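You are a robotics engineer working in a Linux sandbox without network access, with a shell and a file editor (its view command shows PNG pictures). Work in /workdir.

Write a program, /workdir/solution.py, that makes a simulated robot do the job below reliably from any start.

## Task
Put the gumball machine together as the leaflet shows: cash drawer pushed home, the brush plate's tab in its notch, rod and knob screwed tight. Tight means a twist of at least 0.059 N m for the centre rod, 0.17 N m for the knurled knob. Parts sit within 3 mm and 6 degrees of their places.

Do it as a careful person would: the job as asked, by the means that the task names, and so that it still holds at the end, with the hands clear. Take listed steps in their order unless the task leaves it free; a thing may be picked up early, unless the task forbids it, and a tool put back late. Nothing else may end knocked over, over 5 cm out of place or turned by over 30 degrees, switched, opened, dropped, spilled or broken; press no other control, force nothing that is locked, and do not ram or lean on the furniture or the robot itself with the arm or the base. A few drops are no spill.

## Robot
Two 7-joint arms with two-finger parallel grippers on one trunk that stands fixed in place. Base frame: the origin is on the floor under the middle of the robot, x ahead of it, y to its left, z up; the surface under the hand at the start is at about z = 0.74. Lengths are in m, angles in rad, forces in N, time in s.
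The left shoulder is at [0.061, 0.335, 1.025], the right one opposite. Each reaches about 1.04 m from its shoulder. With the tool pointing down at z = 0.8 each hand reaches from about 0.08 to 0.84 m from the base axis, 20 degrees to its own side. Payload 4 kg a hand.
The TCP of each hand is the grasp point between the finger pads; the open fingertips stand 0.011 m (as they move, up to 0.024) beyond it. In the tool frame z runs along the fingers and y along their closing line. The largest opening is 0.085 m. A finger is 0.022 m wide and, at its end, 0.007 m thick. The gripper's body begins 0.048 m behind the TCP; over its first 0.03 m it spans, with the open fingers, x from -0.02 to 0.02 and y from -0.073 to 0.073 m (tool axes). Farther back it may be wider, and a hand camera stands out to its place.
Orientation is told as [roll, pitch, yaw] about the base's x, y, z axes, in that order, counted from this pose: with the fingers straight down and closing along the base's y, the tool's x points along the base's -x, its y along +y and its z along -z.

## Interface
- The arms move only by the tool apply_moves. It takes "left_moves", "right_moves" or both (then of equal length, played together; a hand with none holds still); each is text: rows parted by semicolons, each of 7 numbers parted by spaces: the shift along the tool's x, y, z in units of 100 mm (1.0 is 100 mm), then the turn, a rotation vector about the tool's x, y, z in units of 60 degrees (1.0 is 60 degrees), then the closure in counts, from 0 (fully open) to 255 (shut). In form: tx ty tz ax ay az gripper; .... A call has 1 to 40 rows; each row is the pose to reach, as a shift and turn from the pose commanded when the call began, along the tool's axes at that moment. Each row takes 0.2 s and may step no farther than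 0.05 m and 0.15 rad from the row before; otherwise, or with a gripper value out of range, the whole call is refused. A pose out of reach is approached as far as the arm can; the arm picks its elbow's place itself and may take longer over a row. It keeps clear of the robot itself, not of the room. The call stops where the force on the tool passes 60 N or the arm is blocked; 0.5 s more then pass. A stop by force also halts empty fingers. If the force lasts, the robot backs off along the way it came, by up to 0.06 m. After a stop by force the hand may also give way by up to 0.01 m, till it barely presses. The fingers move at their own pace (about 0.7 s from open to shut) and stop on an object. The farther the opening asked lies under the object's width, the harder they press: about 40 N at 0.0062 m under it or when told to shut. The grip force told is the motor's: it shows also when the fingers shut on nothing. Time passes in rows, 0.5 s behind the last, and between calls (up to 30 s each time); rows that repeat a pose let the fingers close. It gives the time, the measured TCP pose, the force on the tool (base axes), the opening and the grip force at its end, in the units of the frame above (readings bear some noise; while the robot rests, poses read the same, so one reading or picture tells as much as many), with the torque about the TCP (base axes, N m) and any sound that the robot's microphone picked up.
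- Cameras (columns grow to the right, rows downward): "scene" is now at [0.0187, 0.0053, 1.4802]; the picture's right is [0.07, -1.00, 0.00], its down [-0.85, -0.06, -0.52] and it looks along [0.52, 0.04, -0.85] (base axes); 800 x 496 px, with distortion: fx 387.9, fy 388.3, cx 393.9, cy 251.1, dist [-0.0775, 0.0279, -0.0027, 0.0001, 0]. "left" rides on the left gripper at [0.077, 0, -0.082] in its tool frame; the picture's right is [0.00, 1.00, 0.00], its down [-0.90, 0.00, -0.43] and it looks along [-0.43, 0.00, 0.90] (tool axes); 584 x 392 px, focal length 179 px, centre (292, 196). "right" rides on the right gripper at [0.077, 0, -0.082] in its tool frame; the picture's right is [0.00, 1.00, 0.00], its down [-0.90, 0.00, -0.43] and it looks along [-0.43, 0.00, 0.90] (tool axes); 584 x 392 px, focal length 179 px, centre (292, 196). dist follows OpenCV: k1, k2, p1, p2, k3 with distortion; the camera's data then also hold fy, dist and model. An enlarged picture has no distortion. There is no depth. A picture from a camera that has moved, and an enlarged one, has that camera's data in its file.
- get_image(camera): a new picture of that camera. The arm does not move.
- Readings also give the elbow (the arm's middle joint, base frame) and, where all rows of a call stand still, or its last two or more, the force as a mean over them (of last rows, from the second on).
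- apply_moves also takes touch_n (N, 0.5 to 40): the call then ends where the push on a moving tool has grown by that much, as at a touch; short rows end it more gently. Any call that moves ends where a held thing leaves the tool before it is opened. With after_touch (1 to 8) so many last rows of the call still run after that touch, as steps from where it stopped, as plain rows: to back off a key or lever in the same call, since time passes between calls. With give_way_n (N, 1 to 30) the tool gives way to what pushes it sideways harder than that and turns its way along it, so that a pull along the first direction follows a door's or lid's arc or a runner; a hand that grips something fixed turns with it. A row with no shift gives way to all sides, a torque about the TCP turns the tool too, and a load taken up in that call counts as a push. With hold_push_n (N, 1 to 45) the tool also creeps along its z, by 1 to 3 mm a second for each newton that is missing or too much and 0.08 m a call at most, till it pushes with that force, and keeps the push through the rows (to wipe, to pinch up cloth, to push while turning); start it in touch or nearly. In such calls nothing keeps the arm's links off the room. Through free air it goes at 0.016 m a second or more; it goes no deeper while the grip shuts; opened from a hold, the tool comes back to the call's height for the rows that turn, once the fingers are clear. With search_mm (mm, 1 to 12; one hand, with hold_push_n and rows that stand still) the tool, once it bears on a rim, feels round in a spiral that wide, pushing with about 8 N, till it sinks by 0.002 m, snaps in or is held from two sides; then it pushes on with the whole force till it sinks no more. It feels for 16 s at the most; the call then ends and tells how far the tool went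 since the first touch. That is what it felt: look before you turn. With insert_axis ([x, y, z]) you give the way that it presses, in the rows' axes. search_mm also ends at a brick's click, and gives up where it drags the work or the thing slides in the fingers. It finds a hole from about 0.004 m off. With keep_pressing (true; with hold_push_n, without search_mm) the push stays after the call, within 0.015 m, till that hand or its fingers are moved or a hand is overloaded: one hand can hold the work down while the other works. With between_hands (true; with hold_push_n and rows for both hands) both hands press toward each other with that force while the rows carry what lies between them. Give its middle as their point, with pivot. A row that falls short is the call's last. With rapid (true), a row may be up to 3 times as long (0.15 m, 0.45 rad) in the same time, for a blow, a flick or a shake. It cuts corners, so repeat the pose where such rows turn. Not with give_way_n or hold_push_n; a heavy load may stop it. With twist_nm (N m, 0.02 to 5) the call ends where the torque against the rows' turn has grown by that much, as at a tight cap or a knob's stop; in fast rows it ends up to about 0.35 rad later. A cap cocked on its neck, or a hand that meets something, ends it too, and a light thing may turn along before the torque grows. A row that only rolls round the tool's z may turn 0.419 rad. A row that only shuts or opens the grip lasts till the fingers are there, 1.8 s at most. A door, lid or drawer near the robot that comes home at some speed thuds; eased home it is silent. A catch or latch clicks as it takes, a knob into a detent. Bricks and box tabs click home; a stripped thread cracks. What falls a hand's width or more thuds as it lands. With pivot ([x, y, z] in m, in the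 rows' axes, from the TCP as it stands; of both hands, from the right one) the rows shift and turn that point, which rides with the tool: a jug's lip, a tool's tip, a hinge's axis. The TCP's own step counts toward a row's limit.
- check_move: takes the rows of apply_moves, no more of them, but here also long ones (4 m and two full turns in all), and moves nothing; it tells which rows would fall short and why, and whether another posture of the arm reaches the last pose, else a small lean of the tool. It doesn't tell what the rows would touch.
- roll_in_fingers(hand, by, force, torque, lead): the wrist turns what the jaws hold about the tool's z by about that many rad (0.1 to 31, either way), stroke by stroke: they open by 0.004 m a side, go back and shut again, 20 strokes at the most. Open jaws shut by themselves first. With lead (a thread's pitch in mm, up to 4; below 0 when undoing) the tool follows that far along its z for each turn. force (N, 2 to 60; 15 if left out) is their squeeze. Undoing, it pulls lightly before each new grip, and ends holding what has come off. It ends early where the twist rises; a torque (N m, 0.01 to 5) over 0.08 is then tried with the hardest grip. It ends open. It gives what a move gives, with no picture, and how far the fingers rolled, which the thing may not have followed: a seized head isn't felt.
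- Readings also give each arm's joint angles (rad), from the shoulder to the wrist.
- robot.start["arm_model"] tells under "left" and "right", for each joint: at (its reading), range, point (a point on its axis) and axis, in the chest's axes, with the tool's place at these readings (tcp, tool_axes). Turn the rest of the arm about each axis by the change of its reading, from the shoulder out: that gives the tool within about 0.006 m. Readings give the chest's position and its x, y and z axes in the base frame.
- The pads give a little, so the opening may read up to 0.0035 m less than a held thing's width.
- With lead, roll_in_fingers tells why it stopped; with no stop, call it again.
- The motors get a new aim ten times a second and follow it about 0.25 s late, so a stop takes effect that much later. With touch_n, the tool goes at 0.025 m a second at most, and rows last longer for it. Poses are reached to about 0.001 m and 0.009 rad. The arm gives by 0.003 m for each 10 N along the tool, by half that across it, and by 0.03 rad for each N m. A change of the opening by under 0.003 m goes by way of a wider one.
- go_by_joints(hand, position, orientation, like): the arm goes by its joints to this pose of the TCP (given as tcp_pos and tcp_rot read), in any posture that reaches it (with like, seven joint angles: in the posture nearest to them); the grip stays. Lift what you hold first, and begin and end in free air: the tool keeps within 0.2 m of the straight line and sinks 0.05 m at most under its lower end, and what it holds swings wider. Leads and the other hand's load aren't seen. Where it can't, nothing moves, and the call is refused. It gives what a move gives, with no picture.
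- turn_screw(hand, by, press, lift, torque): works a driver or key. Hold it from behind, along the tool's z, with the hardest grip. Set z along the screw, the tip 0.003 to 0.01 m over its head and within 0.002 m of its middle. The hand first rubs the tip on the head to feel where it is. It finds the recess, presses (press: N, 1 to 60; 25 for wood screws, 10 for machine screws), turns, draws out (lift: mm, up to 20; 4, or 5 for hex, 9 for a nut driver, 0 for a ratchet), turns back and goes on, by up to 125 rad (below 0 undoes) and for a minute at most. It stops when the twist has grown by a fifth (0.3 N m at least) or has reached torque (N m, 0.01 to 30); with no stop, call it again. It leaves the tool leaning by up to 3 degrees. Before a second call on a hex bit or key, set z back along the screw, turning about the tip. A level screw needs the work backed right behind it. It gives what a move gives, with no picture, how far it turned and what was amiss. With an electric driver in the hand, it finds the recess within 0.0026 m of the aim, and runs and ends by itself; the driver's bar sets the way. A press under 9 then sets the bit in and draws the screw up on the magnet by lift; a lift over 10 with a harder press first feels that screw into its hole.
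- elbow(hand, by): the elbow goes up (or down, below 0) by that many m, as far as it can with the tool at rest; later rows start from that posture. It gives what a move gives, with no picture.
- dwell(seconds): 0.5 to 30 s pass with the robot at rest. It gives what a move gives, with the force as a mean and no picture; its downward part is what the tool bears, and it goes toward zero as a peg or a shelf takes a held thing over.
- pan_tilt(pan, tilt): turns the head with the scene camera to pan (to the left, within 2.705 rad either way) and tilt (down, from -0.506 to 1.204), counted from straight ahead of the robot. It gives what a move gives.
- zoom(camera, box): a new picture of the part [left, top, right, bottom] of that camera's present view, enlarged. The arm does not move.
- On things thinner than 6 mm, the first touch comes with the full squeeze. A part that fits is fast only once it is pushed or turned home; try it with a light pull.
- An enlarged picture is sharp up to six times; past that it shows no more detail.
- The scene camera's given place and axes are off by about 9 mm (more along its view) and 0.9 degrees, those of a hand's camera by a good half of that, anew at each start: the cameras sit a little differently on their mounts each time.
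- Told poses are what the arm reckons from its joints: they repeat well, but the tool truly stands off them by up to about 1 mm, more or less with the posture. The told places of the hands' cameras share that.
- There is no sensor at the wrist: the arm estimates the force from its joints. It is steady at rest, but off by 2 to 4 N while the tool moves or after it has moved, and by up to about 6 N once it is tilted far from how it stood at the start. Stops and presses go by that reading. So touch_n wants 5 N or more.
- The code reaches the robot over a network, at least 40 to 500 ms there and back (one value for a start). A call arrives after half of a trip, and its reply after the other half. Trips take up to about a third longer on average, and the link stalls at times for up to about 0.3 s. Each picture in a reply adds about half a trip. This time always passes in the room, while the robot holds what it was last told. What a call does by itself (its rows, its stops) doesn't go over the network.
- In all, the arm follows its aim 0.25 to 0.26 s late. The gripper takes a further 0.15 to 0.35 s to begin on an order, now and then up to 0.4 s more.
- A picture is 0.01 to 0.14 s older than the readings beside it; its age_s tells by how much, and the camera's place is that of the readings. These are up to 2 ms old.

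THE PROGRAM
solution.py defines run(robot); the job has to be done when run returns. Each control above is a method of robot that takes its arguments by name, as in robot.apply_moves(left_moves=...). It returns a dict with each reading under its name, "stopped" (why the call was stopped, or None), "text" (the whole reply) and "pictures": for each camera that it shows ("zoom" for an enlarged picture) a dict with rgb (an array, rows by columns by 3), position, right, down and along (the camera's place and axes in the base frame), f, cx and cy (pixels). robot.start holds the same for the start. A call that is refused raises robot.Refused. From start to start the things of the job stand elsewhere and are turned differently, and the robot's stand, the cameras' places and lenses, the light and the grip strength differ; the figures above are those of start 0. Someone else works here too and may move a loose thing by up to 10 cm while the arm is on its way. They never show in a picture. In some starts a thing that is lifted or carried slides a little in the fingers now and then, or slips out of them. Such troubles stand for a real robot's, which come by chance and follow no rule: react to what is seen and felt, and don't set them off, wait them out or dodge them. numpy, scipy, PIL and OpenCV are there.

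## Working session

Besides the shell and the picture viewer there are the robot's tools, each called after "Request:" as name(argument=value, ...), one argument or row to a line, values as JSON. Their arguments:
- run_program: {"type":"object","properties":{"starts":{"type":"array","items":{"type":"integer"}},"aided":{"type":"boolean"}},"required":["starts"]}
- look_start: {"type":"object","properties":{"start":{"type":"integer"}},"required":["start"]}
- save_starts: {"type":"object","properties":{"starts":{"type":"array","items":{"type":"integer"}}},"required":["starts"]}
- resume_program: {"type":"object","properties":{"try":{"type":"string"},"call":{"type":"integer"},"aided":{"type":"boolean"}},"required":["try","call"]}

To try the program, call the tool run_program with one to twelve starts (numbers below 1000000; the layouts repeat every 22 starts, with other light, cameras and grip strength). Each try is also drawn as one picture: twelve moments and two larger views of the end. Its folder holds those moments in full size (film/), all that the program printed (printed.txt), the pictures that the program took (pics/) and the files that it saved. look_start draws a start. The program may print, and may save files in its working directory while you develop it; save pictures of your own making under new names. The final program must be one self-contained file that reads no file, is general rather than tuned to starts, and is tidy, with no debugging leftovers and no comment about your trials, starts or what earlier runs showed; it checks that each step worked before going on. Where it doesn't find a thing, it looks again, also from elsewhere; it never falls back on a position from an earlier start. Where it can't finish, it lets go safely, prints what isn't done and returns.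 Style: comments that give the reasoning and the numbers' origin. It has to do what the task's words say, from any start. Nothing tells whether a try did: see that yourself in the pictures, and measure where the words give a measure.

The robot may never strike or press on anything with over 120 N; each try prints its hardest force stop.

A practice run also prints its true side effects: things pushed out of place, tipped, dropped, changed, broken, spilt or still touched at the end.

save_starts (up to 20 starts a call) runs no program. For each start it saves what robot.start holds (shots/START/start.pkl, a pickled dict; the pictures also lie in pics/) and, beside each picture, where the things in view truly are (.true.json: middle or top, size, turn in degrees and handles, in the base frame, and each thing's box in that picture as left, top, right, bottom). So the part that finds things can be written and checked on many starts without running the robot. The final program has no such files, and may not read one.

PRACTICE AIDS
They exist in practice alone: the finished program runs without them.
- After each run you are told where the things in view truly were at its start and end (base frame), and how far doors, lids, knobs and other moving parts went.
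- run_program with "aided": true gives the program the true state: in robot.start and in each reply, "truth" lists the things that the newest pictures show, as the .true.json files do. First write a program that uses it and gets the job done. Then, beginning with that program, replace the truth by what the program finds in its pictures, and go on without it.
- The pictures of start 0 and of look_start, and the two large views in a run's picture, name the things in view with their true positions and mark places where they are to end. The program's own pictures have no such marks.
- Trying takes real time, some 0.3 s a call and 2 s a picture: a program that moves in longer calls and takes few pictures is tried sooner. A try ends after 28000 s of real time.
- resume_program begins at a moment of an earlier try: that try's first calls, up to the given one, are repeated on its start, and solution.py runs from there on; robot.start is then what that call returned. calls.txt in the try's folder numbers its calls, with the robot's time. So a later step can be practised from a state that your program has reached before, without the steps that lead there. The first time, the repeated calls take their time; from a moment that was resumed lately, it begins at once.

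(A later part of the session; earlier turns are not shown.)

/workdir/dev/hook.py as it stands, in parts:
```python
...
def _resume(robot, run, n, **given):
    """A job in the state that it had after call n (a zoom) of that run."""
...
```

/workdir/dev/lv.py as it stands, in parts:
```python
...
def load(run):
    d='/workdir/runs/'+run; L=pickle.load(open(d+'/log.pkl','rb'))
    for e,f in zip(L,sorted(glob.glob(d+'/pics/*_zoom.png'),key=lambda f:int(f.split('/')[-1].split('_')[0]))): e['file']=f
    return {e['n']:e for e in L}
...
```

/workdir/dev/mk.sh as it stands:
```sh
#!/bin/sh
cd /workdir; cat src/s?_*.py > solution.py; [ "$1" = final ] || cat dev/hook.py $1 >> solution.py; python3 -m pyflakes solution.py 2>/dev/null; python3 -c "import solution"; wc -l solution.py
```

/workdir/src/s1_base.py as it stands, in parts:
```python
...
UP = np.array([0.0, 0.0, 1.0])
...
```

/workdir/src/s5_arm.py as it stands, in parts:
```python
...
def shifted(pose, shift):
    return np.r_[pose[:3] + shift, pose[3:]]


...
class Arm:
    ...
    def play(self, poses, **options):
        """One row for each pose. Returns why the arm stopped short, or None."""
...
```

```bash
cd /workdir; cat src/s8*
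```

```text
# ---------------------------------------------------------------- the job

BASE = dict(ring='rod', lid='rod', knob='lid')      # what a part is lined up with, if not the body
RUN_UP = dict(rod=0.012, globe=0.014, ring=0.018)   # these come down far before they can touch
# Two parts can catch on a ledge: the plate with its tab beside the notch, where it has a degree of
# play, and the ring with its hub on the rod's hexagon, where it has 1.2 mm. For each, the ledge's
# height over the seat, and the x, y and turns that lead off it.
LEDGES = dict(plate=(0.0047, [(0, 0, turn) for turn in (0, 0.05, -0.05, 0.05, -0.05, 0)]),
              ring=(0.0035, [(0, 0, 0), *(0.0008 * unit(np.arange(12) * np.pi / 3)), (0, 0, 0)]))
# The twists to screw to: well over the 0.059 and 0.17 N m asked, since the arm only estimates them.
TWIST = dict(rod=0.12, knob=0.26)
TOUCH = 6           # N; the estimated force wanders by 2 to 4
DEEP = 0.0015       # a part that stops within this of its seat's height is down
SETBACKS = 14       # so many failed steps are made up for


class Job(Scout):
    """Handles the parts."""

    def __init__(self, robot):
        super().__init__(robot)
        self.done = []          # the parts that are checked to be home
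        self.site = None        # the body's frame, once that and the drawer's way are fit for work

    # ------------------------------------------------------------ picking up and setting down

    def grasp(self, name, plan):
        """Closes the fingers on a thing, after a last look at it."""
        arm, shape, grip, known = plan.arm, SHAPES[name], GRIPS[name], self.things[name]
        arm.set_fingers(grip.opening)
        self.go(arm, backed(plan.grip, BACK))
        view = arm.view(surroundings(shape, known, 0.012))
        view.focus(known, self.things)
        part = settle_on(view, shape, known, 0.009, np.pi / 6 if name == 'rod' else 0.2)
        if name in self.fallen:
            part = self.propped(view, name, part)
        if view.match(shape, part)[0] < SURE:
            raise Setback(f'the {name} is no longer where it was', name)
        self.note(name, part)
        pose = pose_of(part @ np.linalg.inv(known) @ tool_frame(plan.grip), plan.grip[3])
        arm.move(backed(pose, BACK - 0.01), speed=0.05)
        arm.exit = [backed(pose, BACK)]
        if arm.move(pose, speed=0.025, touch=TOUCH + 2):
            raise Setback(f'the fingers met something at the {name}', name, part)
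        arm.set_fingers(0)
        if abs(arm.opening - grip.width) > 0.0035:
            raise Setback(f'the fingers shut to {arm.opening / MM:.0f} mm at the {name}', name, part)
        arm.load, arm.held = name, np.linalg.inv(arm.tool) @ part

    def pick(self, name, plan):
        """Grasps a part and lifts it clear. One that has fallen may be wedged, and is lifted by touch."""
        arm = plan.arm
        self.grasp(name, plan)
        part = self.things[name]
        rise = rise_of(name, part)
        if self.over_machine(name, part):
            rise = max(rise, TABLE + HOVER[name] - part[2, 3])
        if arm.move(shifted(arm.pose, rise * UP), speed=0.08, touch=2 * TOUCH * (name in self.fallen)):
            self.let_go(arm)
            raise Setback(f'the {name} is stuck', name, part)
        arm.exit = []
        self.fallen.discard(name)

    def look_in_hand(self, arm):
        """Measures how the part sits in the fingers. As a rule it has only been pushed to their
        middle. If it has slid, that was along the pads or about their closing line."""
        name, shape, grip = arm.load, SHAPES[arm.load], GRIPS[arm.load]
        slack = shape.height - grip.low     # it can sink by this before it is lost
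        view = arm.view(np.vstack([surroundings(shape, arm.tool @ arm.held, 0.008) - z * UP for z in (0, slack / 2)]))
        if name == 'rod':       # its flats sink into the pads; what lies between, no finger hides
            shape, view.hidden = shape.strip(arm.held[1, :3], 4.5), np.zeros_like(view.hidden)
        across, point = arm.tool[:3, 1], np.array(grip.point)
        part = before = moved(arm.tool @ arm.held, np.r_[-put(arm.held, point)[1] * across, 0, 0, 0])
        if view.match(shape, before)[1] > 0.15:     # from over the drawer's box, the fingers hide more
            level = np.r_[SLIDE, TURN[:shape.period > 0]]
            steady = view.fit(shape, before, level)
            swung = [turned(before, put(before, point), angle * across)
                     for angle in steps(0.5, min(0.05, 0.002 / shape.height))]
            shifts = np.array([x * np.cross(across, UP) - z * UP
                               for x, z in product(steps(0.012, 0.001), np.arange(-0.002, slack, 0.002))])
            starts = [steady, *(view.search(shape, some, shifts, 0.001) for some in np.array_split(swung, 21))]
            fits = [view.fit(shape, start, np.r_[level, LIFT, [np.r_[0, 0, 0, across]]]) for start in starts]
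            # Nothing slides upward, but for the few mm that a picture leaves open.
            slid = view.best(shape, [steady, *(fit for fit in fits if put(fit - before, point)[2] < 0.003)])
            part = slid if view.evidence(shape, slid) > 1.1 * view.evidence(shape, steady) + 6 else steady
            if view.match(shape, part)[0] < FAINT:
                raise Setback(f'the {name} does not show in the fingers')
        arm.held = np.linalg.inv(arm.tool) @ part

    def lower(self, arm, goal, run_up=np.inf, beyond=0.002):
        """Lowers the held part to this frame by touch. Returns how far it stays above it."""
        end = arm.pose_for(goal, arm.held)
        if arm.pose[2] - end[2] < run_up + MM or not arm.move(shifted(end, run_up * UP), touch=TOUCH + 2):
            arm.move(shifted(end, -beyond * UP), speed=0.012, touch=TOUCH)
        return (arm.tool @ arm.held)[2, 3] - goal[2, 3]

    def let_go(self, arm):
        """Opens the fingers and draws them back."""
        name = arm.load
        arm.release(GRIPS[name].opening)
        arm.exit = [backed(arm.pose, BACK)]
        arm.leave()

    def set_down(self, arm, goal, height=RAISE):
        """Sets the held part down from this height. Returns whether the place was free."""
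        name = arm.load
        self.go(arm, arm.in_reach(shifted(arm.pose_for(goal, arm.held), height * UP)))
        with suppress(Setback):     # it is set down by touch all the same
            self.look_in_hand(arm)
        arm.exit = [arm.pose]
        if self.lower(arm, goal, 0.018) > 0.008:
            arm.leave()
            return False
        self.note(name, goal)
        self.let_go(arm)
        return True

    def put_back(self, arm):
        """Sets the held part down after a setback. If the machine may stand elsewhere now, the
        part comes down from above its height."""
        top = max(self.things[name][2, 3] + SHAPES[name].height for name in ('body', *self.mounted))
        height, taken = top - TABLE + 0.02 if 'body' in self.doubted else RAISE, []
        for _ in range(3):
            plan = self.planner.refuge(arm, self.things, taken)
            if not plan:
                break
            if 'body' in self.doubted:
                arm.move(arm.in_reach(np.r_[arm.pose[:2], max(plan.grip[2] + height, arm.pose[2]), arm.pose[3:]]))
            if self.set_down(arm, plan.goal, height):
                return
            taken.append(plan.goal[:3, 3])
        raise Setback(f'there is no free place for the {arm.load}')

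    def set_aside(self, name, lanes, site):
        """Takes a part to a better place, and turns it toward upright if it has tipped over."""
        tipped = lean_of(self.things[name]) > TIPPED
        plan = self.planner.aside(name, self.things, lanes, site)
        if not plan:
            raise Setback(f'no hand can take the {name} to a free place', name)
        self.pick(name, plan)
        if not self.set_down(plan.arm, plan.goal):
            raise Setback(f'something is in the way of the {name}')
        if tipped:      # it may have swung in the fingers, and tipped again
            self.doubt(name, plan.goal)

    def shift_body(self, site):
        """Carries the body by its post, just clear of the table: dragged, it would tip."""
        body = self.things['body']
        shift = site[:3, 3] - body[:3, 3]
        plans = []
        for plan in self.planner.grips('body', body, self.things):
            poses = [shifted(plan.grip, shift / 2), shifted(plan.grip, shift), backed(shifted(plan.grip, shift), BACK)]
            plans.append(plan._replace(cost=plan.cost + self.planner.price(
                plan.arm, poses, hand_lumps(GRIPS['body'].opening), without(self.things, 'body'))))
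        plan = best_of(plans)
        if not plan:
            raise Setback('no hand can move the body', 'body')
        arm = plan.arm
        self.grasp('body', plan)
        arm.exit = []
        end = shifted(arm.pose, site[:3, 3] - self.things['body'][:3, 3])
        lift = 0.015 * UP       # the arm sags by nearly this before it bears the body's 18 N
        for goal in (shifted(arm.pose, lift), shifted(end, lift), shifted(end, -MM * UP)):
            arm.move(goal, speed=0.03)
        self.note('body', site)
        self.let_go(arm)
        if not self.inspect('body', site):
            raise Setback('the body has not arrived', 'body')

    def prepare(self):
        """Brings the body where the hands can work on it, and clears the drawer's way."""
        site, lanes, blockers = self.planner.site(without(self.things, *self.mounted))
        self.done = []      # a drawer that is in already has to be checked again
        if blockers:
            self.set_aside(blockers[0], lanes, site)
        elif apart(site, self.things['body']) > MM:
            self.shift_body(site)
        else:
            self.site = site

    # ------------------------------------------------------------ mounting

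    def sight(self, arm, name, hover):
        """Carries the part near its hovering frame, and measures it and what it goes onto.
        Returns the body's frame, centred on that."""
        base = BASE.get(name, 'body')
        shape, known = MOUNTED[base], self.things[base]
        self.go(arm, self.planner.sighting(arm, arm.pose_for(hover, arm.held), base, self.things))
        self.look_in_hand(arm)
        view = arm.view(surroundings(shape, known, 0.008))
        view.focus(known, without(self.things, name))
        view.hidden |= arm.shadow(view, arm.tool)
        seen = settle_on(view, shape, known, 0.006, np.inf if base == 'rod' else 0.06)
        if view.match(shape, seen)[0] < LIKELY:
            raise Setback('the machine is no longer where it was', 'body')
        if base == 'body':
            self.note('body', seen)
        return upright(seen[:2, 3], yaw_of(self.things['body']))

    def pass_ledge(self, arm, seat):
        """Lowers the part till it just brushes its ledge, and moves it about there while it sinks
        by 2 mm. Pressed harder on the ledge, it would tip in the fingers."""
        height, moves = LEDGES[arm.load]
        stops = [seat @ upright((x, y), turn, height - depth)
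                 for (x, y, turn), depth in zip(moves, np.linspace(-0.0005, 0.0015, len(moves)))]
        if self.lower(arm, stops[0], RUN_UP.get(arm.load, np.inf), beyond=0) < DEEP:
            poses = [arm.pose_for(stop, arm.held) for stop in stops]
            arm.play([pose for a, b in zip(poses, poses[1:]) for pose in between(a, b, 1, 0.02)])

    def put_on(self, name, plan):
        """Lowers the held part over the machine's axis till it is seated, or bears on its thread."""
        arm, yaw = plan.arm, yaw_of(plan.goal) - yaw_of(self.things['body'])
        # A plate that has jammed has turned in the fingers, which its camera can't always see.
        for _ in range(1 if name == 'plate' else 3):
            base = self.sight(arm, name, seat_of(name, self.things['body'], HOVER[name], yaw=yaw))
            if name == 'knob' and not self.coaxial(arm):
                raise Setback('the knob sits askew in the fingers')
            hover, seat = arm.pose_for(seat_of(name, base, HOVER[name], yaw=yaw), arm.held), landing_of(name, base, yaw)
            self.go(arm, hover)
            arm.exit = [hover]
            if name in LEDGES:
                self.pass_ledge(arm, seat)
            short = self.lower(arm, seat, RUN_UP.get(name, np.inf))
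            if short > DEEP and name not in LEDGES:
                arm.press([arm.pose] * 2, 6, search_mm=3)
                short = (arm.tool @ arm.held)[2, 3] - seat[2, 3]
            if short < DEEP:
                self.things[name] = seat
                self.mounted.append(name)
                return
            arm.leave()
        raise Setback(f'the {name} does not go down')

    @staticmethod
    def coaxial(arm):
        """Whether the held part would run true when the wrist turns, and is still well in the grip."""
        grip = GRIPS[arm.load]
        off = put(arm.held, grip.low * UP) - fingertip(grip.width) * UP
        return norm(off[:2]) < 0.0012 and abs(off[2]) < 0.008 and arm.held[2, 2] < -np.cos(0.03)

    def sits_right(self, arm, name):
        """Whether this arm's camera shows the part level on its seat."""
        shape, seat = MOUNTED[name], self.things[name]
        view = arm.view(surroundings(shape, seat, 0.01))
        view.focus(seat, self.things)
        level = settle_on(view, shape, seat, 0.003, np.inf if name == 'rod' else 0.1)
        if view.match(shape, level)[0] < SURE or loosened(view, shape, level) is not level:
            return False
        self.things[name] = level
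        return True

    def check(self, arm, name):
        """Looks at a mounted part from the hand that has let go of it and, in doubt, from elsewhere."""
        top = put(self.things[name], SHAPES[name].height * UP)
        if not (arm and self.sits_right(arm, name) or self.sits_right(self.look_at(top), name)):
            raise Setback(f'the {name} does not sit right', name)

    def screw(self, arm, name):
        """Turns a part home with the fingers. It is tight when the twist is reached twice, and
        the second time without turning further."""
        arm.exit = [shifted(arm.pose, BACK * UP)]
        left, was_tight = 2 * np.pi * (THREAD[name] + 0.004) / PITCH, False
        for _ in range(12):
            rolled, tight = arm.roll(3 if was_tight else 14, TWIST[name])
            if tight and was_tight and abs(rolled) < 0.2:
                arm.release(GRIPS[name].opening)
                arm.leave()
                self.things[name] = seat_of(name, upright(arm.pose[:2]))
                return
            left, was_tight = left - abs(rolled), tight
            if left < 0:
                break
        raise Setback(f'the {name} does not get tight', name)

    def regrip(self, name):
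        """Takes hold of a part that stands on its thread, from straight above."""
        plan = self.planner.screwing(name, self.things)
        if not plan:
            raise Setback(f'no hand can turn the {name}', 'body')
        self.grasp(name, plan)
        return plan.arm

    def put_drawer_in(self, arm):
        """Lands the drawer's end on the plinth's lip, and slides it in as far as the hand can."""
        name = 'drawer'
        for lift in (0.0005, 0.0015, -0.0005):      # the slot is 2.4 mm higher than the drawer
            body = self.sight(arm, name, seat_of(name, self.things['body'], HOVER[name] + 0.03, DRAWER_CLEAR))
            clear, over, lip, inside = (
                arm.pose_for(seat_of(name, body, height, out), arm.held)
                for height, out in ((HOVER[name], DRAWER_CLEAR), (HOVER[name], DRAWER_LIP),
                                    (SEAT[name] + lift, DRAWER_LIP), (SEAT[name] + lift, DRAWER_IN)))
            self.go(arm, clear)
            arm.exit = [clear]
            if not arm.move(over, speed=0.025, touch=TOUCH + 2):
                arm.move(lip, speed=0.02)
                arm.exit = [lip, clear]
                arm.move(inside, speed=0.02, touch=TOUCH + 2)
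            if norm((arm.real - inside)[:2]) < 0.008:
                self.things[name] = seat_of(name, body, out=DRAWER_IN)
                self.mounted.append(name)
                return
            arm.leave()
        raise Setback('the drawer does not go in')

    def drawer_gap(self, arm):
        """How far the drawer stands out, from a picture of it and the body."""
        body = self.things['body']
        front = MOUNTED['drawer']
        view = arm.view(np.r_[surroundings(SHAPES['body'], body, 0.005),
                              put(seat_of('drawer', body, out=DRAWER_IN + 0.01), front.hull)])
        body = settle_on(view, SHAPES['body'], body, 0.006, 0.06)
        home = seat_of('drawer', body)
        drawer = view.search(front, [home], np.arange(-0.003, 0.045, MM)[:, None] * home[:3, 0], MM)
        drawer = view.fit(front, drawer, SLIDE)
        if min(view.match(SHAPES['body'], body)[0], view.match(front, drawer)[0]) < LIKELY:
            raise Setback('the drawer does not show in the body', 'body')
        self.note('body', body)
        self.things['drawer'] = drawer
        return (drawer - home)[:3, 3] @ home[:3, 0]

    def push_drawer_home(self):
        """Pushes the drawer's handle with shut fingertips, till a picture shows no gap."""
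        plan = self.planner.pushing(self.things)
        if not plan:
            raise Setback('no hand can push the drawer', 'body')
        arm, planned = plan.arm, self.things['body']
        for beyond in (0.0005, 0.0015, 0.003, None):
            arm.set_fingers(0.085)
            gap = self.drawer_gap(self.look_at(put(planned, np.array([0.07, 0, 0.03])), [arm]))
            if gap < MM:
                return
            if beyond is None:
                raise Setback('the drawer does not go home')
            out = self.things['body'][:3, 0]
            end = pose_of(self.things['body'] @ np.linalg.inv(planned) @ tool_frame(plan.grip), plan.grip[3])
            start = shifted(end, (gap + 0.008) * out)
            arm.set_fingers(0)
            self.go(arm, shifted(start, 0.06 * UP))
            arm.exit = [arm.pose]
            if arm.move(start, speed=0.025, touch=TOUCH + 2):
                raise Setback('the fingers met something before the drawer', 'body')
            arm.exit = [start, *arm.exit]
            arm.move(shifted(end, -beyond * out), speed=0.012, touch=TOUCH + 3)
            arm.leave()

    def mount(self, name):
        """Takes the next step with this part."""
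        arm, part = None, self.things[name]
        if name not in self.mounted:
            plan = self.planner.direct(name, part, self.things) if lean_of(part) < TIPPED else None
            if not plan:
                self.set_aside(name, np.zeros((0, 5)), self.things['body'])
                return
            arm = plan.arm
            self.pick(name, plan)
            if name == 'drawer':
                self.put_drawer_in(arm)
            else:
                self.put_on(name, plan)
            if name not in THREAD or not self.coaxial(arm):
                self.let_go(arm)
        if name in THREAD:
            arm = arm if arm and arm.load else self.regrip(name)
            self.screw(arm, name)
        if name == 'drawer':
            self.push_drawer_home()
        else:
            self.check(arm, name)
        self.done.append(name)

    # ------------------------------------------------------------ the whole

    def step(self):
        self.survey()
        if self.scene_error:
            for arm in self.arms:
                if not arm.calibrated:
                    self.calibrate(arm)
            self.calibrate_scene()
        # Till the wheel covers its post, a body that has been moved can be brought back.
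        elif self.site is None or len(self.mounted) < 2 and apart(self.site, self.things['body']) > 0.015:
            self.prepare()
        else:
            self.mount(ORDER[len(self.done)])

    def free_hands(self):
        """Backs out, and sets down what is held."""
        for arm in self.arms:
            if arm.load in ('body', *self.mounted):
                self.let_go(arm)
            elif arm.load:
                arm.leave()
                self.put_back(arm)
            elif arm.exit or arm.closure == 255:
                arm.set_fingers(min(arm.opening + 0.012, 0.085))
                arm.leave()

    def work(self):
        setbacks = 0
        for _ in range(40 + SETBACKS):
            try:
                self.free_hands()
                if len(self.done) == len(ORDER):
                    self.park()
                    return
                self.step()
            except (Setback, self.robot.Refused) as setback:
                print(f'Trying again: {setback}.')
                if getattr(setback, 'lost', None):
                    self.doubt(setback.lost, setback.dropped)
                setbacks += 1
                if setbacks > SETBACKS:
                    break
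        raise GiveUp('too many steps have failed')

    def retire(self):
        """Sets down what is held and takes the hands away, as far as that is possible."""
        for _ in range(3):
            with suppress(Setback, self.robot.Refused):
                self.free_hands()
                self.park()
                return
        print('The hands could not be cleared.')


def run(robot):
    job = Job(robot)
    try:
        job.work()
        print('The gumball machine is put together.')
    except GiveUp as reason:
        print(f'Giving up: {reason}. Not done: {", ".join(ORDER[len(job.done):])}.')
        job.retire()
```

```bash
cd /workdir; cat dev/hook.py dev/x5.py dev/lv.py dev/sum.sh dev/x4.py dev/ed.py
```

```text
# ======== DEV HOOK
import time as _t, pickle as _p, traceback as _tb
np.set_printoptions(precision=1, suppress=True, linewidth=200)
_TR = {}; _STATES = {}; _LOG = []; _S = dict(n=0, clock=0, t0=_t.time())
def _tpose(t):
    n = t['name'].split()[-1]; y = np.radians(t['yaw']); c = np.array(t['centre'])
    c = c + {'body': .006, 'plate': .0027}.get(n, 0) * unit(y + np.pi / 2)
    return upright(c, y, t['foot_top_z'][0])
def _err(name, pose):
    t = _TR.get(name)
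    if not t: return ''
    T = _tpose(t); per = SHAPES[name].period
    return 'err %s%s tt%s' % ((pose - T)[:3, 3] * 1000, ' y%.1f' % np.degrees(wrap(yaw_of(pose) - yaw_of(T), per)) if per else '', t.get('tilt'))
def _say(*a): print('[%d %.0fs]' % (_S['n'], _S['clock']), *a)
class _Robot:
    def __init__(s, r): s.r = r; s.start = r.start; s.Refused = r.Refused
    def __getattr__(s, k):
        def call(**kw):
            rep = getattr(s.r, k)(**kw); _S['n'] += 1; _S['clock'] = rep.get('clock', _S['clock']); _S['rep'] = rep
            for t in rep.get('truth') or []:
                nm = t['name'].split()[-1]; old = _TR.get(nm); _TR[nm] = t
                if old and nm in SHAPES and nm not in _S.setdefault('handled', set()) and not any(a.load == nm for a in _S['job'].arms) and norm(np.subtract(old['centre'], t['centre'])) > .003:
                    _say('  MOVED', nm, np.subtract(t['centre'], old['centre']) * 1000, 'yaw', t['yaw'] - old['yaw'], 'tilt', t.get('tilt'))
                if k == 'zoom' and not any(a.load == nm for a in _S['job'].arms): _S.setdefault('handled', set()).discard(nm)
            for a in _S['job'].arms if 'job' in _S else []:
                if a.load: _S.setdefault('handled', set()).update([a.load] + (_S['job'].mounted if a.load == 'body' else []))
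            snd = [l for l in rep['text'].split('\n') if 'sound' in l.lower() or 'microphone' in l.lower()]
            if snd or rep.get('stopped') and 'as much as was asked' not in rep['stopped'] and 'twist' not in rep['stopped']: _say('  !', k, rep.get('stopped'), snd)
            if 'job' in _S:
                j = _S['job']
                _STATES[_S['n']] = _p.dumps(({a: b for a, b in vars(j).items() if a not in ('robot', 'arms', 'planner', 'close_ups')},
                    [{a: b for a, b in vars(m).items() if a not in ('robot', 'whole_picture')} for m in j.arms]))
            if k == 'zoom':
                pic = rep['pictures']['zoom']; _S['pic'] = _S['n']
                _LOG.append(dict(n=_S['n'], cam=kw['camera'], truth=rep.get('truth'), pic={**{a: b for a, b in pic.items() if a != 'rgb'}}))
            return rep
        return call
def _wrap(cls, name, after=None, before=None):
    old = getattr(cls, name)
    def new(self, *a, **k):
        if before: before(self, *a, **k)
        r = old(self, *a, **k)
        if after: after(self, r, *a, **k)
        return r
    setattr(cls, name, new)
def _viewed(arm, v, pts):
    _LOG[-1].update(told=v.told, mount=arm.mount.copy(), tool=arm.tool.copy(), opening=arm.opening, load=arm.load, held=arm.held, things=dict(_S['job'].things), why=_tb.extract_stack()[-3].name)
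_wrap(Arm, 'view', _viewed)
def _matched(v, r, shape, pose):
    why = _tb.extract_stack()[-3].name
    if why in ('candidates', 'sightings', 'calibrate_scene', 'locate'): return
    name = [n for d in (SHAPES, MOUNTED) for n, s in d.items() if s.hull is shape.hull][0]
    _LOG[-1].setdefault('fits', []).append((name, shape.hull is not SHAPES[name].hull, pose))
    if why != 'calibrate' or r[0] < .5: _say(' ', why, name, 'm %.2f/%.2f' % r, 'lean %.1f' % np.degrees(lean_of(pose)), _err(name, pose))
_wrap(View, 'match', _matched)
_wrap(Job, 'calibrate', lambda j, r, arm: _say('calibrated', arm.side, arm.mount * 1000))
_wrap(Job, 'calibrate_scene', lambda j, r: _say('scene', j.scene_mount * 1000, '|', ' '.join('%s %s' % (n, _err(n, T)[4:].split(' tt')[0]) for n, T in j.things.items())))
_wrap(Job, 'grasp', lambda j, r, n, p: _say('  opening %.1f' % (p.arm.opening * 1000)), lambda j, n, p: _say('GRASP', n, p.arm.side, 'h %.2f t %.2f cost %.2f' % (p.grip[3], p.grip[4], p.cost)))
_wrap(Job, 'lower', lambda j, r, arm, g, *u, **k: _say('  lowered short %.1f' % (r * 1000), 'off', ((arm.tool @ arm.held) - g)[:2, 3] * 1000, 'F', np.array(_S['rep'][arm.side + '_ft_force'])))
_wrap(Arm, 'press', lambda a, r, *x, **k: _say('  pressed, foot z %.1f' % (((a.tool @ a.held)[2, 3] - TABLE) * 1000)))
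_wrap(Job, 'drawer_gap', lambda j, r, arm: _say('  gap %.1f' % (r * 1000)))
_wrap(Job, 'set_aside', None, lambda j, n, l, s: _say('ASIDE', n))
_wrap(Job, 'shift_body', None, lambda j, s: _say('SLIDE', (s - j.things['body'])[:2, 3] * 1000))
_wrap(Job, 'inspect', lambda j, r, n, g: (not r or n in ('body', 'plate')) and _say('  inspected', n, r, _err(n, j.things[n]) if r else ''))
_wrap(Job, 'put_back', None, lambda j, a: _say('PUT BACK', a.load))
_wrap(Job, 'doubt', None, lambda j, n, d=None: _say('DOUBT', n, '' if d is None else 'dropped from %s' % (d[:3, 3] * 1000)))
def _fallen(j, r, n, g):
    t = _TR.get(n, {})
    _say('  fallen', n, None if r is None else 'mid %s lean %.1f' % (put(r, SHAPES[n].middle) * 1000, np.degrees(lean_of(r))), 'true', np.array(t.get('centre', [0])) * 1000, t.get('tilt'))
_wrap(Job, 'measure_fallen', _fallen)
def _inhand(j, r, arm):
    _say('  held: grip point at', put(arm.held, np.array(GRIPS[arm.load].point)) * 1000, 'lean %.1f' % np.degrees(lean_of(arm.tool @ arm.held)))
_wrap(Job, 'look_in_hand', _inhand)
_wrap(Job, 'hunt', None, lambda j, n: _say('HUNT', n))
_wrap(Arm, 'roll', lambda a, r, *x: _say('  rolled', r, 'z %.1f' % ((a.real[2] - TABLE) * 1000)))
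_wrap(Job, '__init__', lambda j, r, rb: _S.update(job=j))
_run = run
def run(robot):
    try: _run(_Robot(robot))
    except Exception: print(_tb.format_exc())
    _p.dump(_LOG, open('log.pkl', 'wb')); _p.dump(_STATES, open('states.pkl', 'wb'))
    _say('END real %.0fs cpu %.0fs' % (_t.time() - _S['t0'], _t.process_time()))

def _resume(robot, run, n, **given):
    """A job in the state that it had after call n (a zoom) of that run."""
    import glob, os
    d = '/workdir/runs/' + run; L = _p.load(open(d + '/log.pkl', 'rb'))
    files = sorted(glob.glob(d + '/pics/*_zoom.png'), key=lambda f: int(f.split('/')[-1].split('_')[0]))
    st = _p.load(open('/workdir/shots/0/start.pkl', 'rb'))
    r = _Robot(robot); _S['n'] = n
    r.start = dict(robot.start); r.start['pictures'] = {c: robot.get_image(camera=c)['pictures'][c] for c in ('left', 'right')}
    job = Job(r)
    if os.path.exists(d + '/states.pkl'):
        a, b = _p.loads(_p.load(open(d + '/states.pkl', 'rb'))[n]); vars(job).update(a)
        for arm, x in zip(job.arms, b): vars(arm).update(x); arm.read(robot.start)
    else:
        for arm in job.arms:
            e = [e for e in L if e['cam'] == arm.side and e['n'] <= n][-1]
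            arm.mount, arm.calibrated = e['mount'], True
            if e['n'] == n: arm.load, arm.held, job.things = e['load'], e['held'], dict(e['things'])
            arm.closure = 255 if arm.load else int(np.clip(round((0.0853 - arm.opening) / 0.000335), 0, 255))
            if norm(arm.pose[:3] - arm.parking[:3]) < .005: arm.pose = arm.parking
        line = [l for l in open(d + '/printed.txt') if ' scene [' in l][0]
        job.scene_mount = np.array(line.split('scene [')[1].split(']')[0].split(), float) / 1000; job.scene_error = 0.; job.site = job.things['body']
    vars(job).update(given)
    sc = [(e, f) for e, f in zip(L, files) if e['cam'] == 'scene' and e['n'] <= n]
    if sc:
        e, f = sc[-1]; pic = dict(e['pic'], rgb=cv2.imread(f)[:, :, ::-1].copy())
        job.chart(View(pic, camera_of(pic), job.scene_mount))
    return job
def _dev(f):
    def run(robot):
        try: f(robot)
        except Exception: print(_tb.format_exc())
        _p.dump(_LOG, open('log.pkl', 'wb')); _p.dump(_STATES, open('states.pkl', 'wb'))
        _say('END real %.0fs cpu %.0fs' % (_t.time() - _S['t0'], _t.process_time()))
    return run
_LEFT = dict(rod=1, globe=1, knob=3)
_pick = Job.pick
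def _bad_pick(job, name, plan):
    was_tipped = lean_of(job.things[name]) > TIPPED
    if was_tipped: _LEFT[name] = 0
    _pick(job, name, plan)
    if not _LEFT.get(name): return
    arm = plan.arm; others = without(job.things, name)
    spots, free = job.planner.spots(name, others)
    edge = lookup(job.planner.table.top, spots)
    cost = 0.3 * norm(spots - arm.pose[:3], axis=1) - 6 * np.minimum(free, .1) - 5 * np.minimum(edge, .17)
    high = 0.07 if name == 'knob' else 0.004
    for i in np.argsort(cost)[:60]:
        ps = [p for lean in (1.05, -1.05) for p in job.planner.placings(arm, name, arm.held, spots[i] + high * UP, others, spin(lean * arm.tool[:3, 1]) @ job.things[name][:3, :3])] if name != 'knob' else []
        if name == 'knob':
            for lean in (1.05, -1.05):
                rest = SHAPES[name].laid(spin(lean * arm.tool[:3, 1]) @ job.things[name][:3, :3]); un = arm.pose_for(upright(spots[i]) @ rest, arm.held)[3]
                goal = upright(spots[i], arm.azimuth(spots[i]) - un, TABLE + high) @ rest; pose = arm.pose_for(goal, arm.held)
                ps.append(Plan(job.planner.price(arm, [pose, backed(pose, BACK)], hand_lumps(.046), others), arm, pose, goal))
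        p = best_of(ps)
        if p: break
    else:
        _say('NO MISHAP POSSIBLE', name); return
    _LEFT[name] -= 1
    job.go(arm, arm.in_reach(shifted(p.grip, .04 * UP))); arm.move(shifted(p.grip, .003 * UP), speed=.05)
    at = arm.tool @ arm.held
    arm.release(0.085); job.robot.dwell(seconds=1.5); arm.exit = [backed(arm.pose, BACK)]
    _say('FORCED MISHAP', name)
    raise Setback('forced', name, at)
Job.pick = _bad_pick
import pickle,sys,time,glob,json
for f in sorted(glob.glob('/workdir/src/s?_*.py')): exec(open(f).read())
exec(open('/workdir/dev/vt.py').read().split("np.set_printoptions")[1].join(["np.set_printoptions",""]))
def load(run):
    d='/workdir/runs/'+run; L=pickle.load(open(d+'/log.pkl','rb'))
    for e,f in zip(L,sorted(glob.glob(d+'/pics/*_zoom.png'),key=lambda f:int(f.split('/')[-1].split('_')[0]))): e['file']=f
    return {e['n']:e for e in L}
def view_of(e,mount=None):
    pic=dict(e['pic']); pic['rgb']=cv2.imread(e['file'])[:,:,::-1].copy()
    if 'told' in e:
        v=View(pic,e['told'],e['mount'] if mount is None else mount); v.hidden=v.blind=v.outline(e['tool'],finger_solids(e['opening']))
    else: v=View(pic,camera_of(pic),np.zeros(6) if mount is None else mount)
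    return v,pic
def truths(e): return {t['name'].split()[-1]:t for t in e['truth'] or []}
if __name__=='__main__' and sys.argv[0].endswith('lv.py'):
    L=load(sys.argv[1]); ims=[]
    for n in map(int,sys.argv[3:]):
        e=L[n]; v,pic=view_of(e)
        im=drawv(v,pic,[((MOUNTED if m else SHAPES)[nm],T) for nm,m,T in e.get('fits',[])]); cv2.putText(im,'%d %s'%(n,e.get('why','')),(5,15),0,.5,(255,255,255)); ims.append(im)
    mosaic(ims,int(sys.argv[2]),size=(584,392))
#!/bin/sh
# summary of runs: dev/sum.sh 031
cd /workdir; for d in runs/$1_start*; do echo "== $d"; grep -E "Trying|Giving|put together|MOVED|HUNT|ASIDE|SLIDE|PUT|!|  fallen|Trace|Error|MISHAP|END" $d/printed.txt | grep -v "MOVED drawer\|MOVED rod \[ 0.  0. -3" | cut -c1-${2:-150}; done
@_dev
def run(robot):
    job=_resume(robot,'025_start27',81)
    op=Arm.move
    def mv(a,*g,**k):
        r=op(a,*g,**k)
        if a.load=='body':
            rep=_S['rep']; F=np.array(rep[a.side+'_ft_force']); job.robot.get_image(camera=a.side); _S['rep']=rep; t=_TR['body']
            _say('   move',k,r,'F',F,'tool',a.real[:3]*1000,'cmd',a.pose[:3]*1000,'open %.1f'%(a.opening*1000),np.array(t['centre'])*1000,t['yaw'],t['tilt'])
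        return r
    Arm.move=mv
    for d in ((-.04,-.02),(.07,.0),(-.03,.05),(0,-.06),(-.04,.0)):
        try: job.shift_body(moved(job.things['body'],np.r_[d,0,0,0,0]))
        except Setback as e: _say('setback',e); job.free_hands()
    job.park()
import glob
def sub(a,b,cnt=1):
    hits=[f for f in sorted(glob.glob('/workdir/src/s?_*.py')) if a in open(f).read()]
    n=sum(open(f).read().count(a) for f in hits)
    assert n>=1 and (cnt==0 or n==cnt),(n,a)
    for f in hits:
        s=open(f).read(); open(f,'w').write(s.replace(a,b))
def cut(a,b,new):
    """replace from a up to (not including) b"""
    hits=[f for f in sorted(glob.glob('/workdir/src/s?_*.py')) if a in open(f).read()]
    assert len(hits)==1,(hits,a); s=open(hits[0]).read(); assert s.count(a)==1,a; i=s.index(a); j=s.index(b,i+1) if b else len(s)
    open(hits[0],'w').write(s[:i]+new+s[j:])
```

```bash
cd /workdir; sh dev/mk.sh final; ls runs/031_start31; grep -n -A25 "^\[20[0-9] " runs/031_start31/printed.txt | head -60; sed -n 200,222p runs/031_start31/calls.txt | cut -c1-400
```

```text
2115 solution.py
calls.txt
film
film.png
log.pkl
pics
printed.txt
solution.py
states.pkl
64:[201 414s]   measure_fallen rod m 0.55/1.00 lean 90.0 err [ 62.7 -23.8   9.1] y-29.8 tt90
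65:[201 414s]   fallen rod mid [ 539.6 -241.9  746.1] lean 90.0 true [ 540. -242.  746.] 90
66:[201 414s] ASIDE rod
67:[201 414s] GRASP rod right h -0.36 t 0.45 cost 1.75
68:[206 430s]   grasp rod m 0.84/1.00 lean 90.0 err [ 63.3 -24.5   9.1] y-29.7 tt90
69:[209 436s]   opening 13.7
70-Trying again: the right arm was stopped: it fell short.
71-Trying again: the right arm was stopped: it fell short.
72-[212 448s] PUT BACK rod
73-Trying again: the right arm was stopped: it fell short.
74-Trying again: the right arm was stopped: it fell short.
75-[214 451s] PUT BACK rod
76-Trying again: the right arm was stopped: it fell short.
77-Trying again: the right arm was stopped: it fell short.
78-[216 454s] PUT BACK rod
79-Trying again: the right arm was stopped: it fell short.
80-Trying again: the right arm was stopped: it fell short.
81-[218 458s] PUT BACK rod
82-Trying again: the right arm was stopped: it fell short.
83-Trying again: the right arm was stopped: it fell short.
84-[220 461s] PUT BACK rod
85-Trying again: the right arm was stopped: it fell short.
86-Trying again: the right arm was stopped: it fell short.
87-[222 464s] PUT BACK rod
88-Trying again: the right arm was stopped: it fell short.
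89-Trying again: the right arm was stopped: it fell short.
90-Giving up: too many steps have failed. Not done: rod, globe, ring, lid, knob.
91-[224 467s] PUT BACK rod
92-[226 470s] PUT BACK rod
93-The hands could not be cleared.
94-[227 472s] END real 402s cpu 36s
200 414.4 s dwell
201 414.5 s zoom
202 417.8 s apply_moves
203 423.6 s apply_moves
204 428.8 s apply_moves
205 429.9 s dwell
206 429.9 s zoom
207 431.2 s apply_moves
208 434.4 s apply_moves
209 435.8 s apply_moves
210 441.4 s apply_moves
211 445.9 s apply_moves
212 448.2 s apply_moves
213 450.0 s apply_moves
214 450.8 s apply_moves
215 452.8 s apply_moves
216 454.4 s apply_moves
217 456.0 s apply_moves
218 457.6 s apply_moves
219 459.1 s apply_moves
220 460.7 s apply_moves
221 462.3 s apply_moves
222 463.9 s apply_moves
```

```bash
cd /workdir; cat > dev/x6.py <<'E'
@_dev
def run(robot):
    job=_resume(robot,'031_start31',209)
    arm=job.arms[1]
    np.set_printoptions(precision=3)
    print(robot.start['text'])
    print(robot.start.get('arm_model'))
    print('pose',arm.pose,'real',arm.real)
    arm.load='rod'; arm.held=np.linalg.inv(arm.tool)@job.things['rod']
    for i in range(5):
        r=arm.play([shifted(arm.pose,.026*UP)]); print(r, _S['rep']['text']); print('pose',arm.pose,'real',arm.real)
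E
sh dev/mk.sh dev/x6.py; python3 - <<'E'
import pickle,numpy as np
np.set_printoptions(precision=3,suppress=True)
S=pickle.load(open('/workdir/runs/031_start31/states.pkl','rb'))
for n in range(203,222):
    a,b=pickle.loads(S[n]); r=b[1]; print(n,r['pose'],r['real'],r['exit'])
E
```

```text
2245 solution.py
203 [ 0.67 -0.32  1.24  0.    0.7   0.  ] [ 0.667 -0.321  1.239 -0.004  0.7    0.002] []
204 [ 0.67 -0.32  1.24  0.    0.7   0.  ] [ 0.667 -0.321  1.239 -0.004  0.7    0.002] []
205 [ 0.484 -0.221  0.836 -0.363  0.451  0.   ] [ 0.48  -0.219  0.835 -0.362  0.447  0.   ] []
206 [ 0.484 -0.221  0.836 -0.363  0.451  0.   ] [ 0.481 -0.219  0.836 -0.361  0.448  0.002] []
207 [ 0.484 -0.221  0.836 -0.363  0.451  0.   ] [ 0.481 -0.219  0.836 -0.361  0.448  0.002] []
208 [ 0.488 -0.223  0.827 -0.361  0.451  0.   ] [ 0.485 -0.222  0.827 -0.361  0.448  0.002] [array([ 0.484, -0.221,  0.836, -0.361,  0.451,  0.   ])]
209 [ 0.515 -0.233  0.769 -0.361  0.451  0.   ] [ 0.512 -0.232  0.768 -0.363  0.448  0.001] [array([ 0.484, -0.221,  0.836, -0.361,  0.451,  0.   ])]
210 [ 0.515 -0.233  0.769 -0.361  0.451  0.   ] [ 0.512 -0.232  0.768 -0.361  0.449  0.002] [array([ 0.484, -0.221,  0.836, -0.361,  0.451,  0.   ])]
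211 [ 0.515 -0.233  0.896 -0.361  0.451  0.   ] [ 0.512 -0.232  0.895 -0.362  0.449  0.002] []
212 [ 0.592 -0.239  0.872  1.937 -1.122  0.001] [ 0.553 -0.235  0.881  0.918 -0.422 -0.003] []
213 [ 0.592 -0.239  0.952  1.937 -1.122  0.001] [ 0.521 -0.275  0.942  0.917 -0.421 -0.003] []
214 [ 0.567 -0.223  0.833 -0.415  0.449  0.002] [ 0.529 -0.258  0.938  0.926 -0.419 -0.022] []
215 [ 0.567 -0.223  0.913 -0.415  0.449  0.002] [ 0.53  -0.253  0.943  0.923 -0.412 -0.028] []
216 [ 0.573 -0.246  0.803 -0.462  0.449  0.002] [ 0.503 -0.324  0.86   0.887 -0.412 -0.055] []
217 [ 0.573 -0.246  0.883 -0.462  0.449  0.002] [ 0.539 -0.275  0.913  0.884 -0.414 -0.064] []
218 [ 0.573 -0.246  0.803 -0.462  0.449  0.002] [ 0.503 -0.324  0.861  0.884 -0.412 -0.064] []
219 [ 0.573 -0.246  0.883 -0.462  0.449  0.002] [ 0.539 -0.275  0.913  0.884 -0.414 -0.064] []
220 [ 0.573 -0.246  0.803 -0.462  0.449  0.002] [ 0.503 -0.325  0.861  0.884 -0.412 -0.064] []
221 [ 0.573 -0.246  0.883 -0.462  0.449  0.002] [ 0.539 -0.275  0.912  0.884 -0.412 -0.064] []
```

Request:
resume_program(
  try="031_start31",
  call=209,
  aided=true,
)

```text
start 31: the program ran to its end; ended at 440 s after 7 calls; force stops 0; side effects: gm rod is still touched; picture: runs/032_start31/film.png
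truly, at the start (base frame, m): gumball machine body middle [0.518, 0.087, 0.797], turned -110.0 degrees; cash drawer middle [0.565, -0.241, 0.752], turned 133.0 degrees; dispensing wheel middle [0.531, 0.247, 0.753], turned 89.0 degrees; brush plate middle [0.465, 0.35, 0.747], turned 92.0 degrees; machine globe middle [0.692, 0.16, 0.796], turned 96.0 degrees; top ring middle [0.711, -0.026, 0.746], turned 88.0 degrees; machine lid middle [0.704, -0.266, 0.753], turned 155.0 degrees; centre rod middle [0.59, -0.058, 0.819], turned -120.0 degrees; knurled knob middle [0.753, -0.134, 0.749], turned -145.0 degrees; peg block middle [0.59, -0.058, 0.753], turned -120.0 degrees
truly, at the end (base frame, m): gumball machine body middle [0.518, 0.087, 0.797], turned -110.0 degrees; cash drawer middle [0.514, 0.063, 0.764], turned -110.0 degrees; dispensing wheel middle [0.524, 0.085, 0.831], turned 71.0 degrees; brush plate middle [0.521, 0.086, 0.836], turned -110.0 degrees; machine globe middle [0.692, 0.16, 0.796], turned 96.0 degrees; top ring middle [0.711, -0.026, 0.746], turned 88.0 degrees; machine lid middle [0.704, -0.266, 0.753], turned 155.0 degrees; centre rod middle [0.539, -0.242, 0.876], turned -111.0 degrees; knurled knob middle [0.753, -0.134, 0.749], turned -145.0 degrees; peg block middle [0.589, -0.057, 0.753], turned -120.0 degrees; gumball refill carton middle [0.88, -0.315, 0.89], turned -91.0 degrees; gumball refill carton middle [0.88, -0.315, 0.79], turned -87.0 degrees; toffee carton middle [0.88, 0.425, 0.89], turned -93.0 degrees
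7, 0.229, 1.021, -0.164]
left_elbow: [0.1619, 0.3679, 1.431]
right_tcp_pos: [0.5116, -0.2317, 0.8464]
right_tcp_rot: [0.0, 0.447, 2.778]
right_ft_force: [-0.3, -1.3, -3.1]
right_torque: [-0.02, -0.18, 0.08]
right_opening: 0.0137
right_grip_force: 44.5
right_joint angles: [0.091, 0.539, -0.443, 2.108, -1.883, -0.569, 1.227]
right_elbow: [0.273, -0.3171, 1.3868]
right joints allow a turn about the tool's z of: [5.236, -1.92]
chest position: [0.0001, -0.0, 1.0247]
chest axes: [[1.0, 0.0, 0.0], [0.0, 1.0, 0.0], [0.0, 0.0, 1.0]]
head pan, tilt: [0.099, 0.85]
pose [ 0.515 -0.233  0.847 -0.361  0.451  0.   ] real [ 0.512 -0.232  0.846 -0.364  0.447 -0.   ]
None clock: 439.5
left_tcp_pos: [0.6686, 0.3196, 1.2403]
left_tcp_rot: [-0.001, 0.7, -3.14]
left_ft_force: [-0.4, 1.3, 2.7]
left_torque: [-0.22, 0.13, -0.1]
left_opening: 0.0504
left_grip_force: 0.0
left_joint angles: [-0.302, 0.269, -0.471, 1.187, 0.229, 1.021, -0.164]
left_elbow: [0.1619, 0.3679, 1.431]
right_tcp_pos: [0.5117, -0.2316, 0.8722]
right_tcp_rot: [-0.002, 0.447, 2.778]
right_ft_force: [-2.7, 0.3, -3.1]
right_torque: [-0.19, -0.56, -0.05]
right_opening: 0.0137
right_grip_force: 44.3
right_joint angles: [0.044, 0.487, -0.501, 2.082, -2.005, -0.609, 1.36]
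right_elbow: [0.254, -0.3281, 1.3981]
right joints allow a turn about the tool's z of: [5.411, -1.745]
chest position: [0.0001, -0.0, 1.0247]
chest axes: [[1.0, 0.0, 0.0], [0.0, 1.0, 0.0], [0.0, 0.0, 1.0]]
head pan, tilt: [0.099, 0.85]
pose [ 0.515 -0.233  0.873 -0.361  0.451  0.   ] real [ 0.512 -0.232  0.872 -0.363  0.447  0.002]
None clock: 440.2
left_tcp_pos: [0.6686, 0.3196, 1.2402]
left_tcp_rot: [-0.001, 0.7, -3.14]
left_ft_force: [0.5, 1.7, 2.1]
left_torque: [-0.28, 0.19, -0.1]
left_opening: 0.0504
left_grip_force: 0.0
left_joint angles: [-0.302, 0.269, -0.471, 1.187, 0.229, 1.021, -0.164]
left_elbow: [0.1619, 0.3679, 1.431]
right_tcp_pos: [0.5115, -0.2315, 0.898]
right_tcp_rot: [0.0, 0.447, 2.78]
right_ft_force: [-1.5, -0.1, -3.0]
right_torque: [-0.04, -0.38, 0.05]
right_opening: 0.0137
right_grip_force: 45.0
right_joint angles: [-0.003, 0.438, -0.559, 2.049, -2.114, -0.66, 1.478]
right_elbow: [0.2349, -0.3368, 1.4072]
right joints allow a turn about the tool's z of: [5.411, -1.745]
chest position: [0.0001, -0.0, 1.0247]
chest axes: [[1.0, 0.0, 0.0], [0.0, 1.0, 0.0], [0.0, 0.0, 1.0]]
head pan, tilt: [0.099, 0.85]
pose [ 0.515 -0.233  0.899 -0.361  0.451  0.   ] real [ 0.511 -0.232  0.898 -0.362  0.447 -0.   ]
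[214 440s] END real 270s cpu 1s
```

```bash
cd /workdir; grep -n "right_joint\|^pose\|allow" runs/032_start31/printed.txt; grep -o "'right': .*" runs/032_start31/printed.txt | cut -c1-2500; python3 - <<'E'
import pickle
s=pickle.load(open('/workdir/shots/0/start.pkl','rb'))
print(s.keys())
import pprint; pprint.pprint(s['arm_model'],width=200)
E
```

```text
18:right_joint angles: [0.161, 0.733, -0.353, 2.155, -1.442, -0.536, 0.768]
20:right joints allow a turn about the tool's z of: [3.84, -5.411]
25:pose [ 0.515 -0.233  0.769 -0.361  0.451  0.   ] real [ 0.512 -0.232  0.768 -0.361  0.449  0.002]
41:right_joint angles: [0.155, 0.661, -0.361, 2.147, -1.592, -0.522, 0.92]
43:right joints allow a turn about the tool's z of: [5.236, -2.094]
47:pose [ 0.515 -0.233  0.795 -0.361  0.451  0.   ] real [ 0.511 -0.231  0.794 -0.361  0.447  0.002]
63:right_joint angles: [0.129, 0.597, -0.393, 2.131, -1.745, -0.536, 1.08]
65:right joints allow a turn about the tool's z of: [5.236, -1.92]
69:pose [ 0.515 -0.233  0.821 -0.361  0.451  0.   ] real [ 0.511 -0.232  0.82  -0.362  0.447  0.   ]
85:right_joint angles: [0.091, 0.539, -0.443, 2.108, -1.883, -0.569, 1.227]
87:right joints allow a turn about the tool's z of: [5.236, -1.92]
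91:pose [ 0.515 -0.233  0.847 -0.361  0.451  0.   ] real [ 0.512 -0.232  0.846 -0.364  0.447 -0.   ]
107:right_joint angles: [0.044, 0.487, -0.501, 2.082, -2.005, -0.609, 1.36]
109:right joints allow a turn about the tool's z of: [5.411, -1.745]
113:pose [ 0.515 -0.233  0.873 -0.361  0.451  0.   ] real [ 0.512 -0.232  0.872 -0.363  0.447  0.002]
129:right_joint angles: [-0.003, 0.438, -0.559, 2.049, -2.114, -0.66, 1.478]
131:right joints allow a turn about the tool's z of: [5.411, -1.745]
135:pose [ 0.515 -0.233  0.899 -0.361  0.451  0.   ] real [ 0.511 -0.232  0.898 -0.362  0.447 -0.   ]
'right': {'at': [0.12654, 0.35483, -0.56549, 1.31249, 0.18884, 1.52681, 2.46894], 'range': [[-3.05433, 3.05433], [-2.19911, 2.19911], [-3.05433, 3.05433], [0.03491, 2.53073], [-3.05433, 3.05433], [-2.04204, 2.04204], [-3.05433, 3.05433]], 'point': [[0.06, -0.33, -0.1284], [0.0607, -0.3353, 0.0], [0.134, -0.3324, 0.1973], [0.2027, -0.3183, 0.3957], [0.3618, -0.1838, 0.3877], [0.4445, -0.1178, 0.383], [0.4446, -0.1178, 0.2156]], 'axis': [[0.0, 0.0, 1.0], [-0.1262, 0.992, 0.0], [-0.3447, -0.0438, -0.9377], [-0.605, 0.7742, 0.1862], [-0.782, -0.6217, 0.0441], [-0.6223, 0.7827, -0.0013], [-0.0007, 0.0011, 1.0]], 'slides': [False, False, False, False, False, False, False], 'tcp': [0.4447, -0.118, 0.0735], 'tool_axes': [[-1.0, 0.0009, -0.0007], [0.0009, 1.0, -0.0011], [0.0007, -0.0011, -1.0]]}}
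dict_keys(['stopped', 'text', 'clock', 'left_tcp_pos', 'left_tcp_rot', 'left_ft_force', 'left_torque', 'left_opening', 'left_grip_force', 'left_joint angles', 'left_elbow', 'right_tcp_pos', 'right_tcp_rot', 'right_ft_force', 'right_torque', 'right_opening', 'right_grip_force', 'right_joint angles', 'right_elbow', 'chest position', 'chest axes', 'head pan, tilt', 'pictures', 'arm_model'])
{'left': {'at': [0.12147, 0.34924, -0.51033, 1.50325, 0.17331, 1.33518, 2.49512],
          'axis': [[0.0, 0.0, -1.0], [0.1212, 0.9926, 0.0], [0.3397, -0.0415, 0.9396], [0.5614, 0.8105, -0.1672], [0.7758, -0.5858, -0.2346], [0.6027, 0.798, 0.0005], [-0.0007, 0.0011, -1.0]],
          'point': [[0.06, 0.33, -0.1284], [0.0607, 0.3353, 0.0], [0.1329, 0.3329, 0.1977], [0.2008, 0.319, 0.3964], [0.3589, 0.1918, 0.3486], [0.441, 0.1296, 0.3237], [0.4408, 0.1296, 0.1563]],
          'range': [[-3.05433, 3.05433], [-2.19911, 2.19911], [-3.05433, 3.05433], [0.03491, 2.53073], [-3.05433, 3.05433], [-2.04204, 2.04204], [-3.05433, 3.05433]],
          'slides': [False, False, False, False, False, False, False],
          'tcp': [0.4407, 0.1298, 0.0142],
          'tool_axes': [[-1.0, 0.0003, 0.0007], [0.0003, 1.0, 0.0011], [-0.0007, 0.0011, -1.0]]},
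 'right': {'at': [-0.26581, 0.49672, -0.88087, 1.36432, 0.37909, 1.45299, 2.54277],
           'axis': [[0.0, 0.0, 1.0], [0.2628, 0.9649, 0.0], [-0.4597, 0.1252, -0.8792], [-0.487, 0.7923, 0.3675], [-0.8211, -0.5588, 0.1166], [-0.5626, 0.8267, 0.0], [-0.0008, -0.0005, 1.0]],
           'point': [[0.06, -0.33, -0.1284],
                     [0.0586, -0.3352, 0.0],
                     [0.1536, -0.3677, 0.185],
                     [0.2473, -0.389, 0.3723],
                     [0.4153, -0.2674, 0.3503],
                     [0.5022, -0.2081, 0.3379],
                     [0.5022, -0.2079, 0.1705]],
           'range': [[-3.05433, 3.05433], [-2.19911, 2.19911], [-3.05433, 3.05433], [0.03491, 2.53073], [-3.05433, 3.05433], [-2.04204, 2.04204], [-3.05433, 3.05433]],
           'slides': [False, False, False, False, False, False, False],
           'tcp': [0.5023, -0.2078, 0.0284],
           'tool_axes': [[-1.0, 0.0013, -0.0008], [0.0013, 1.0, 0.0005], [0.0008, 0.0005, -1.0]]}}
```

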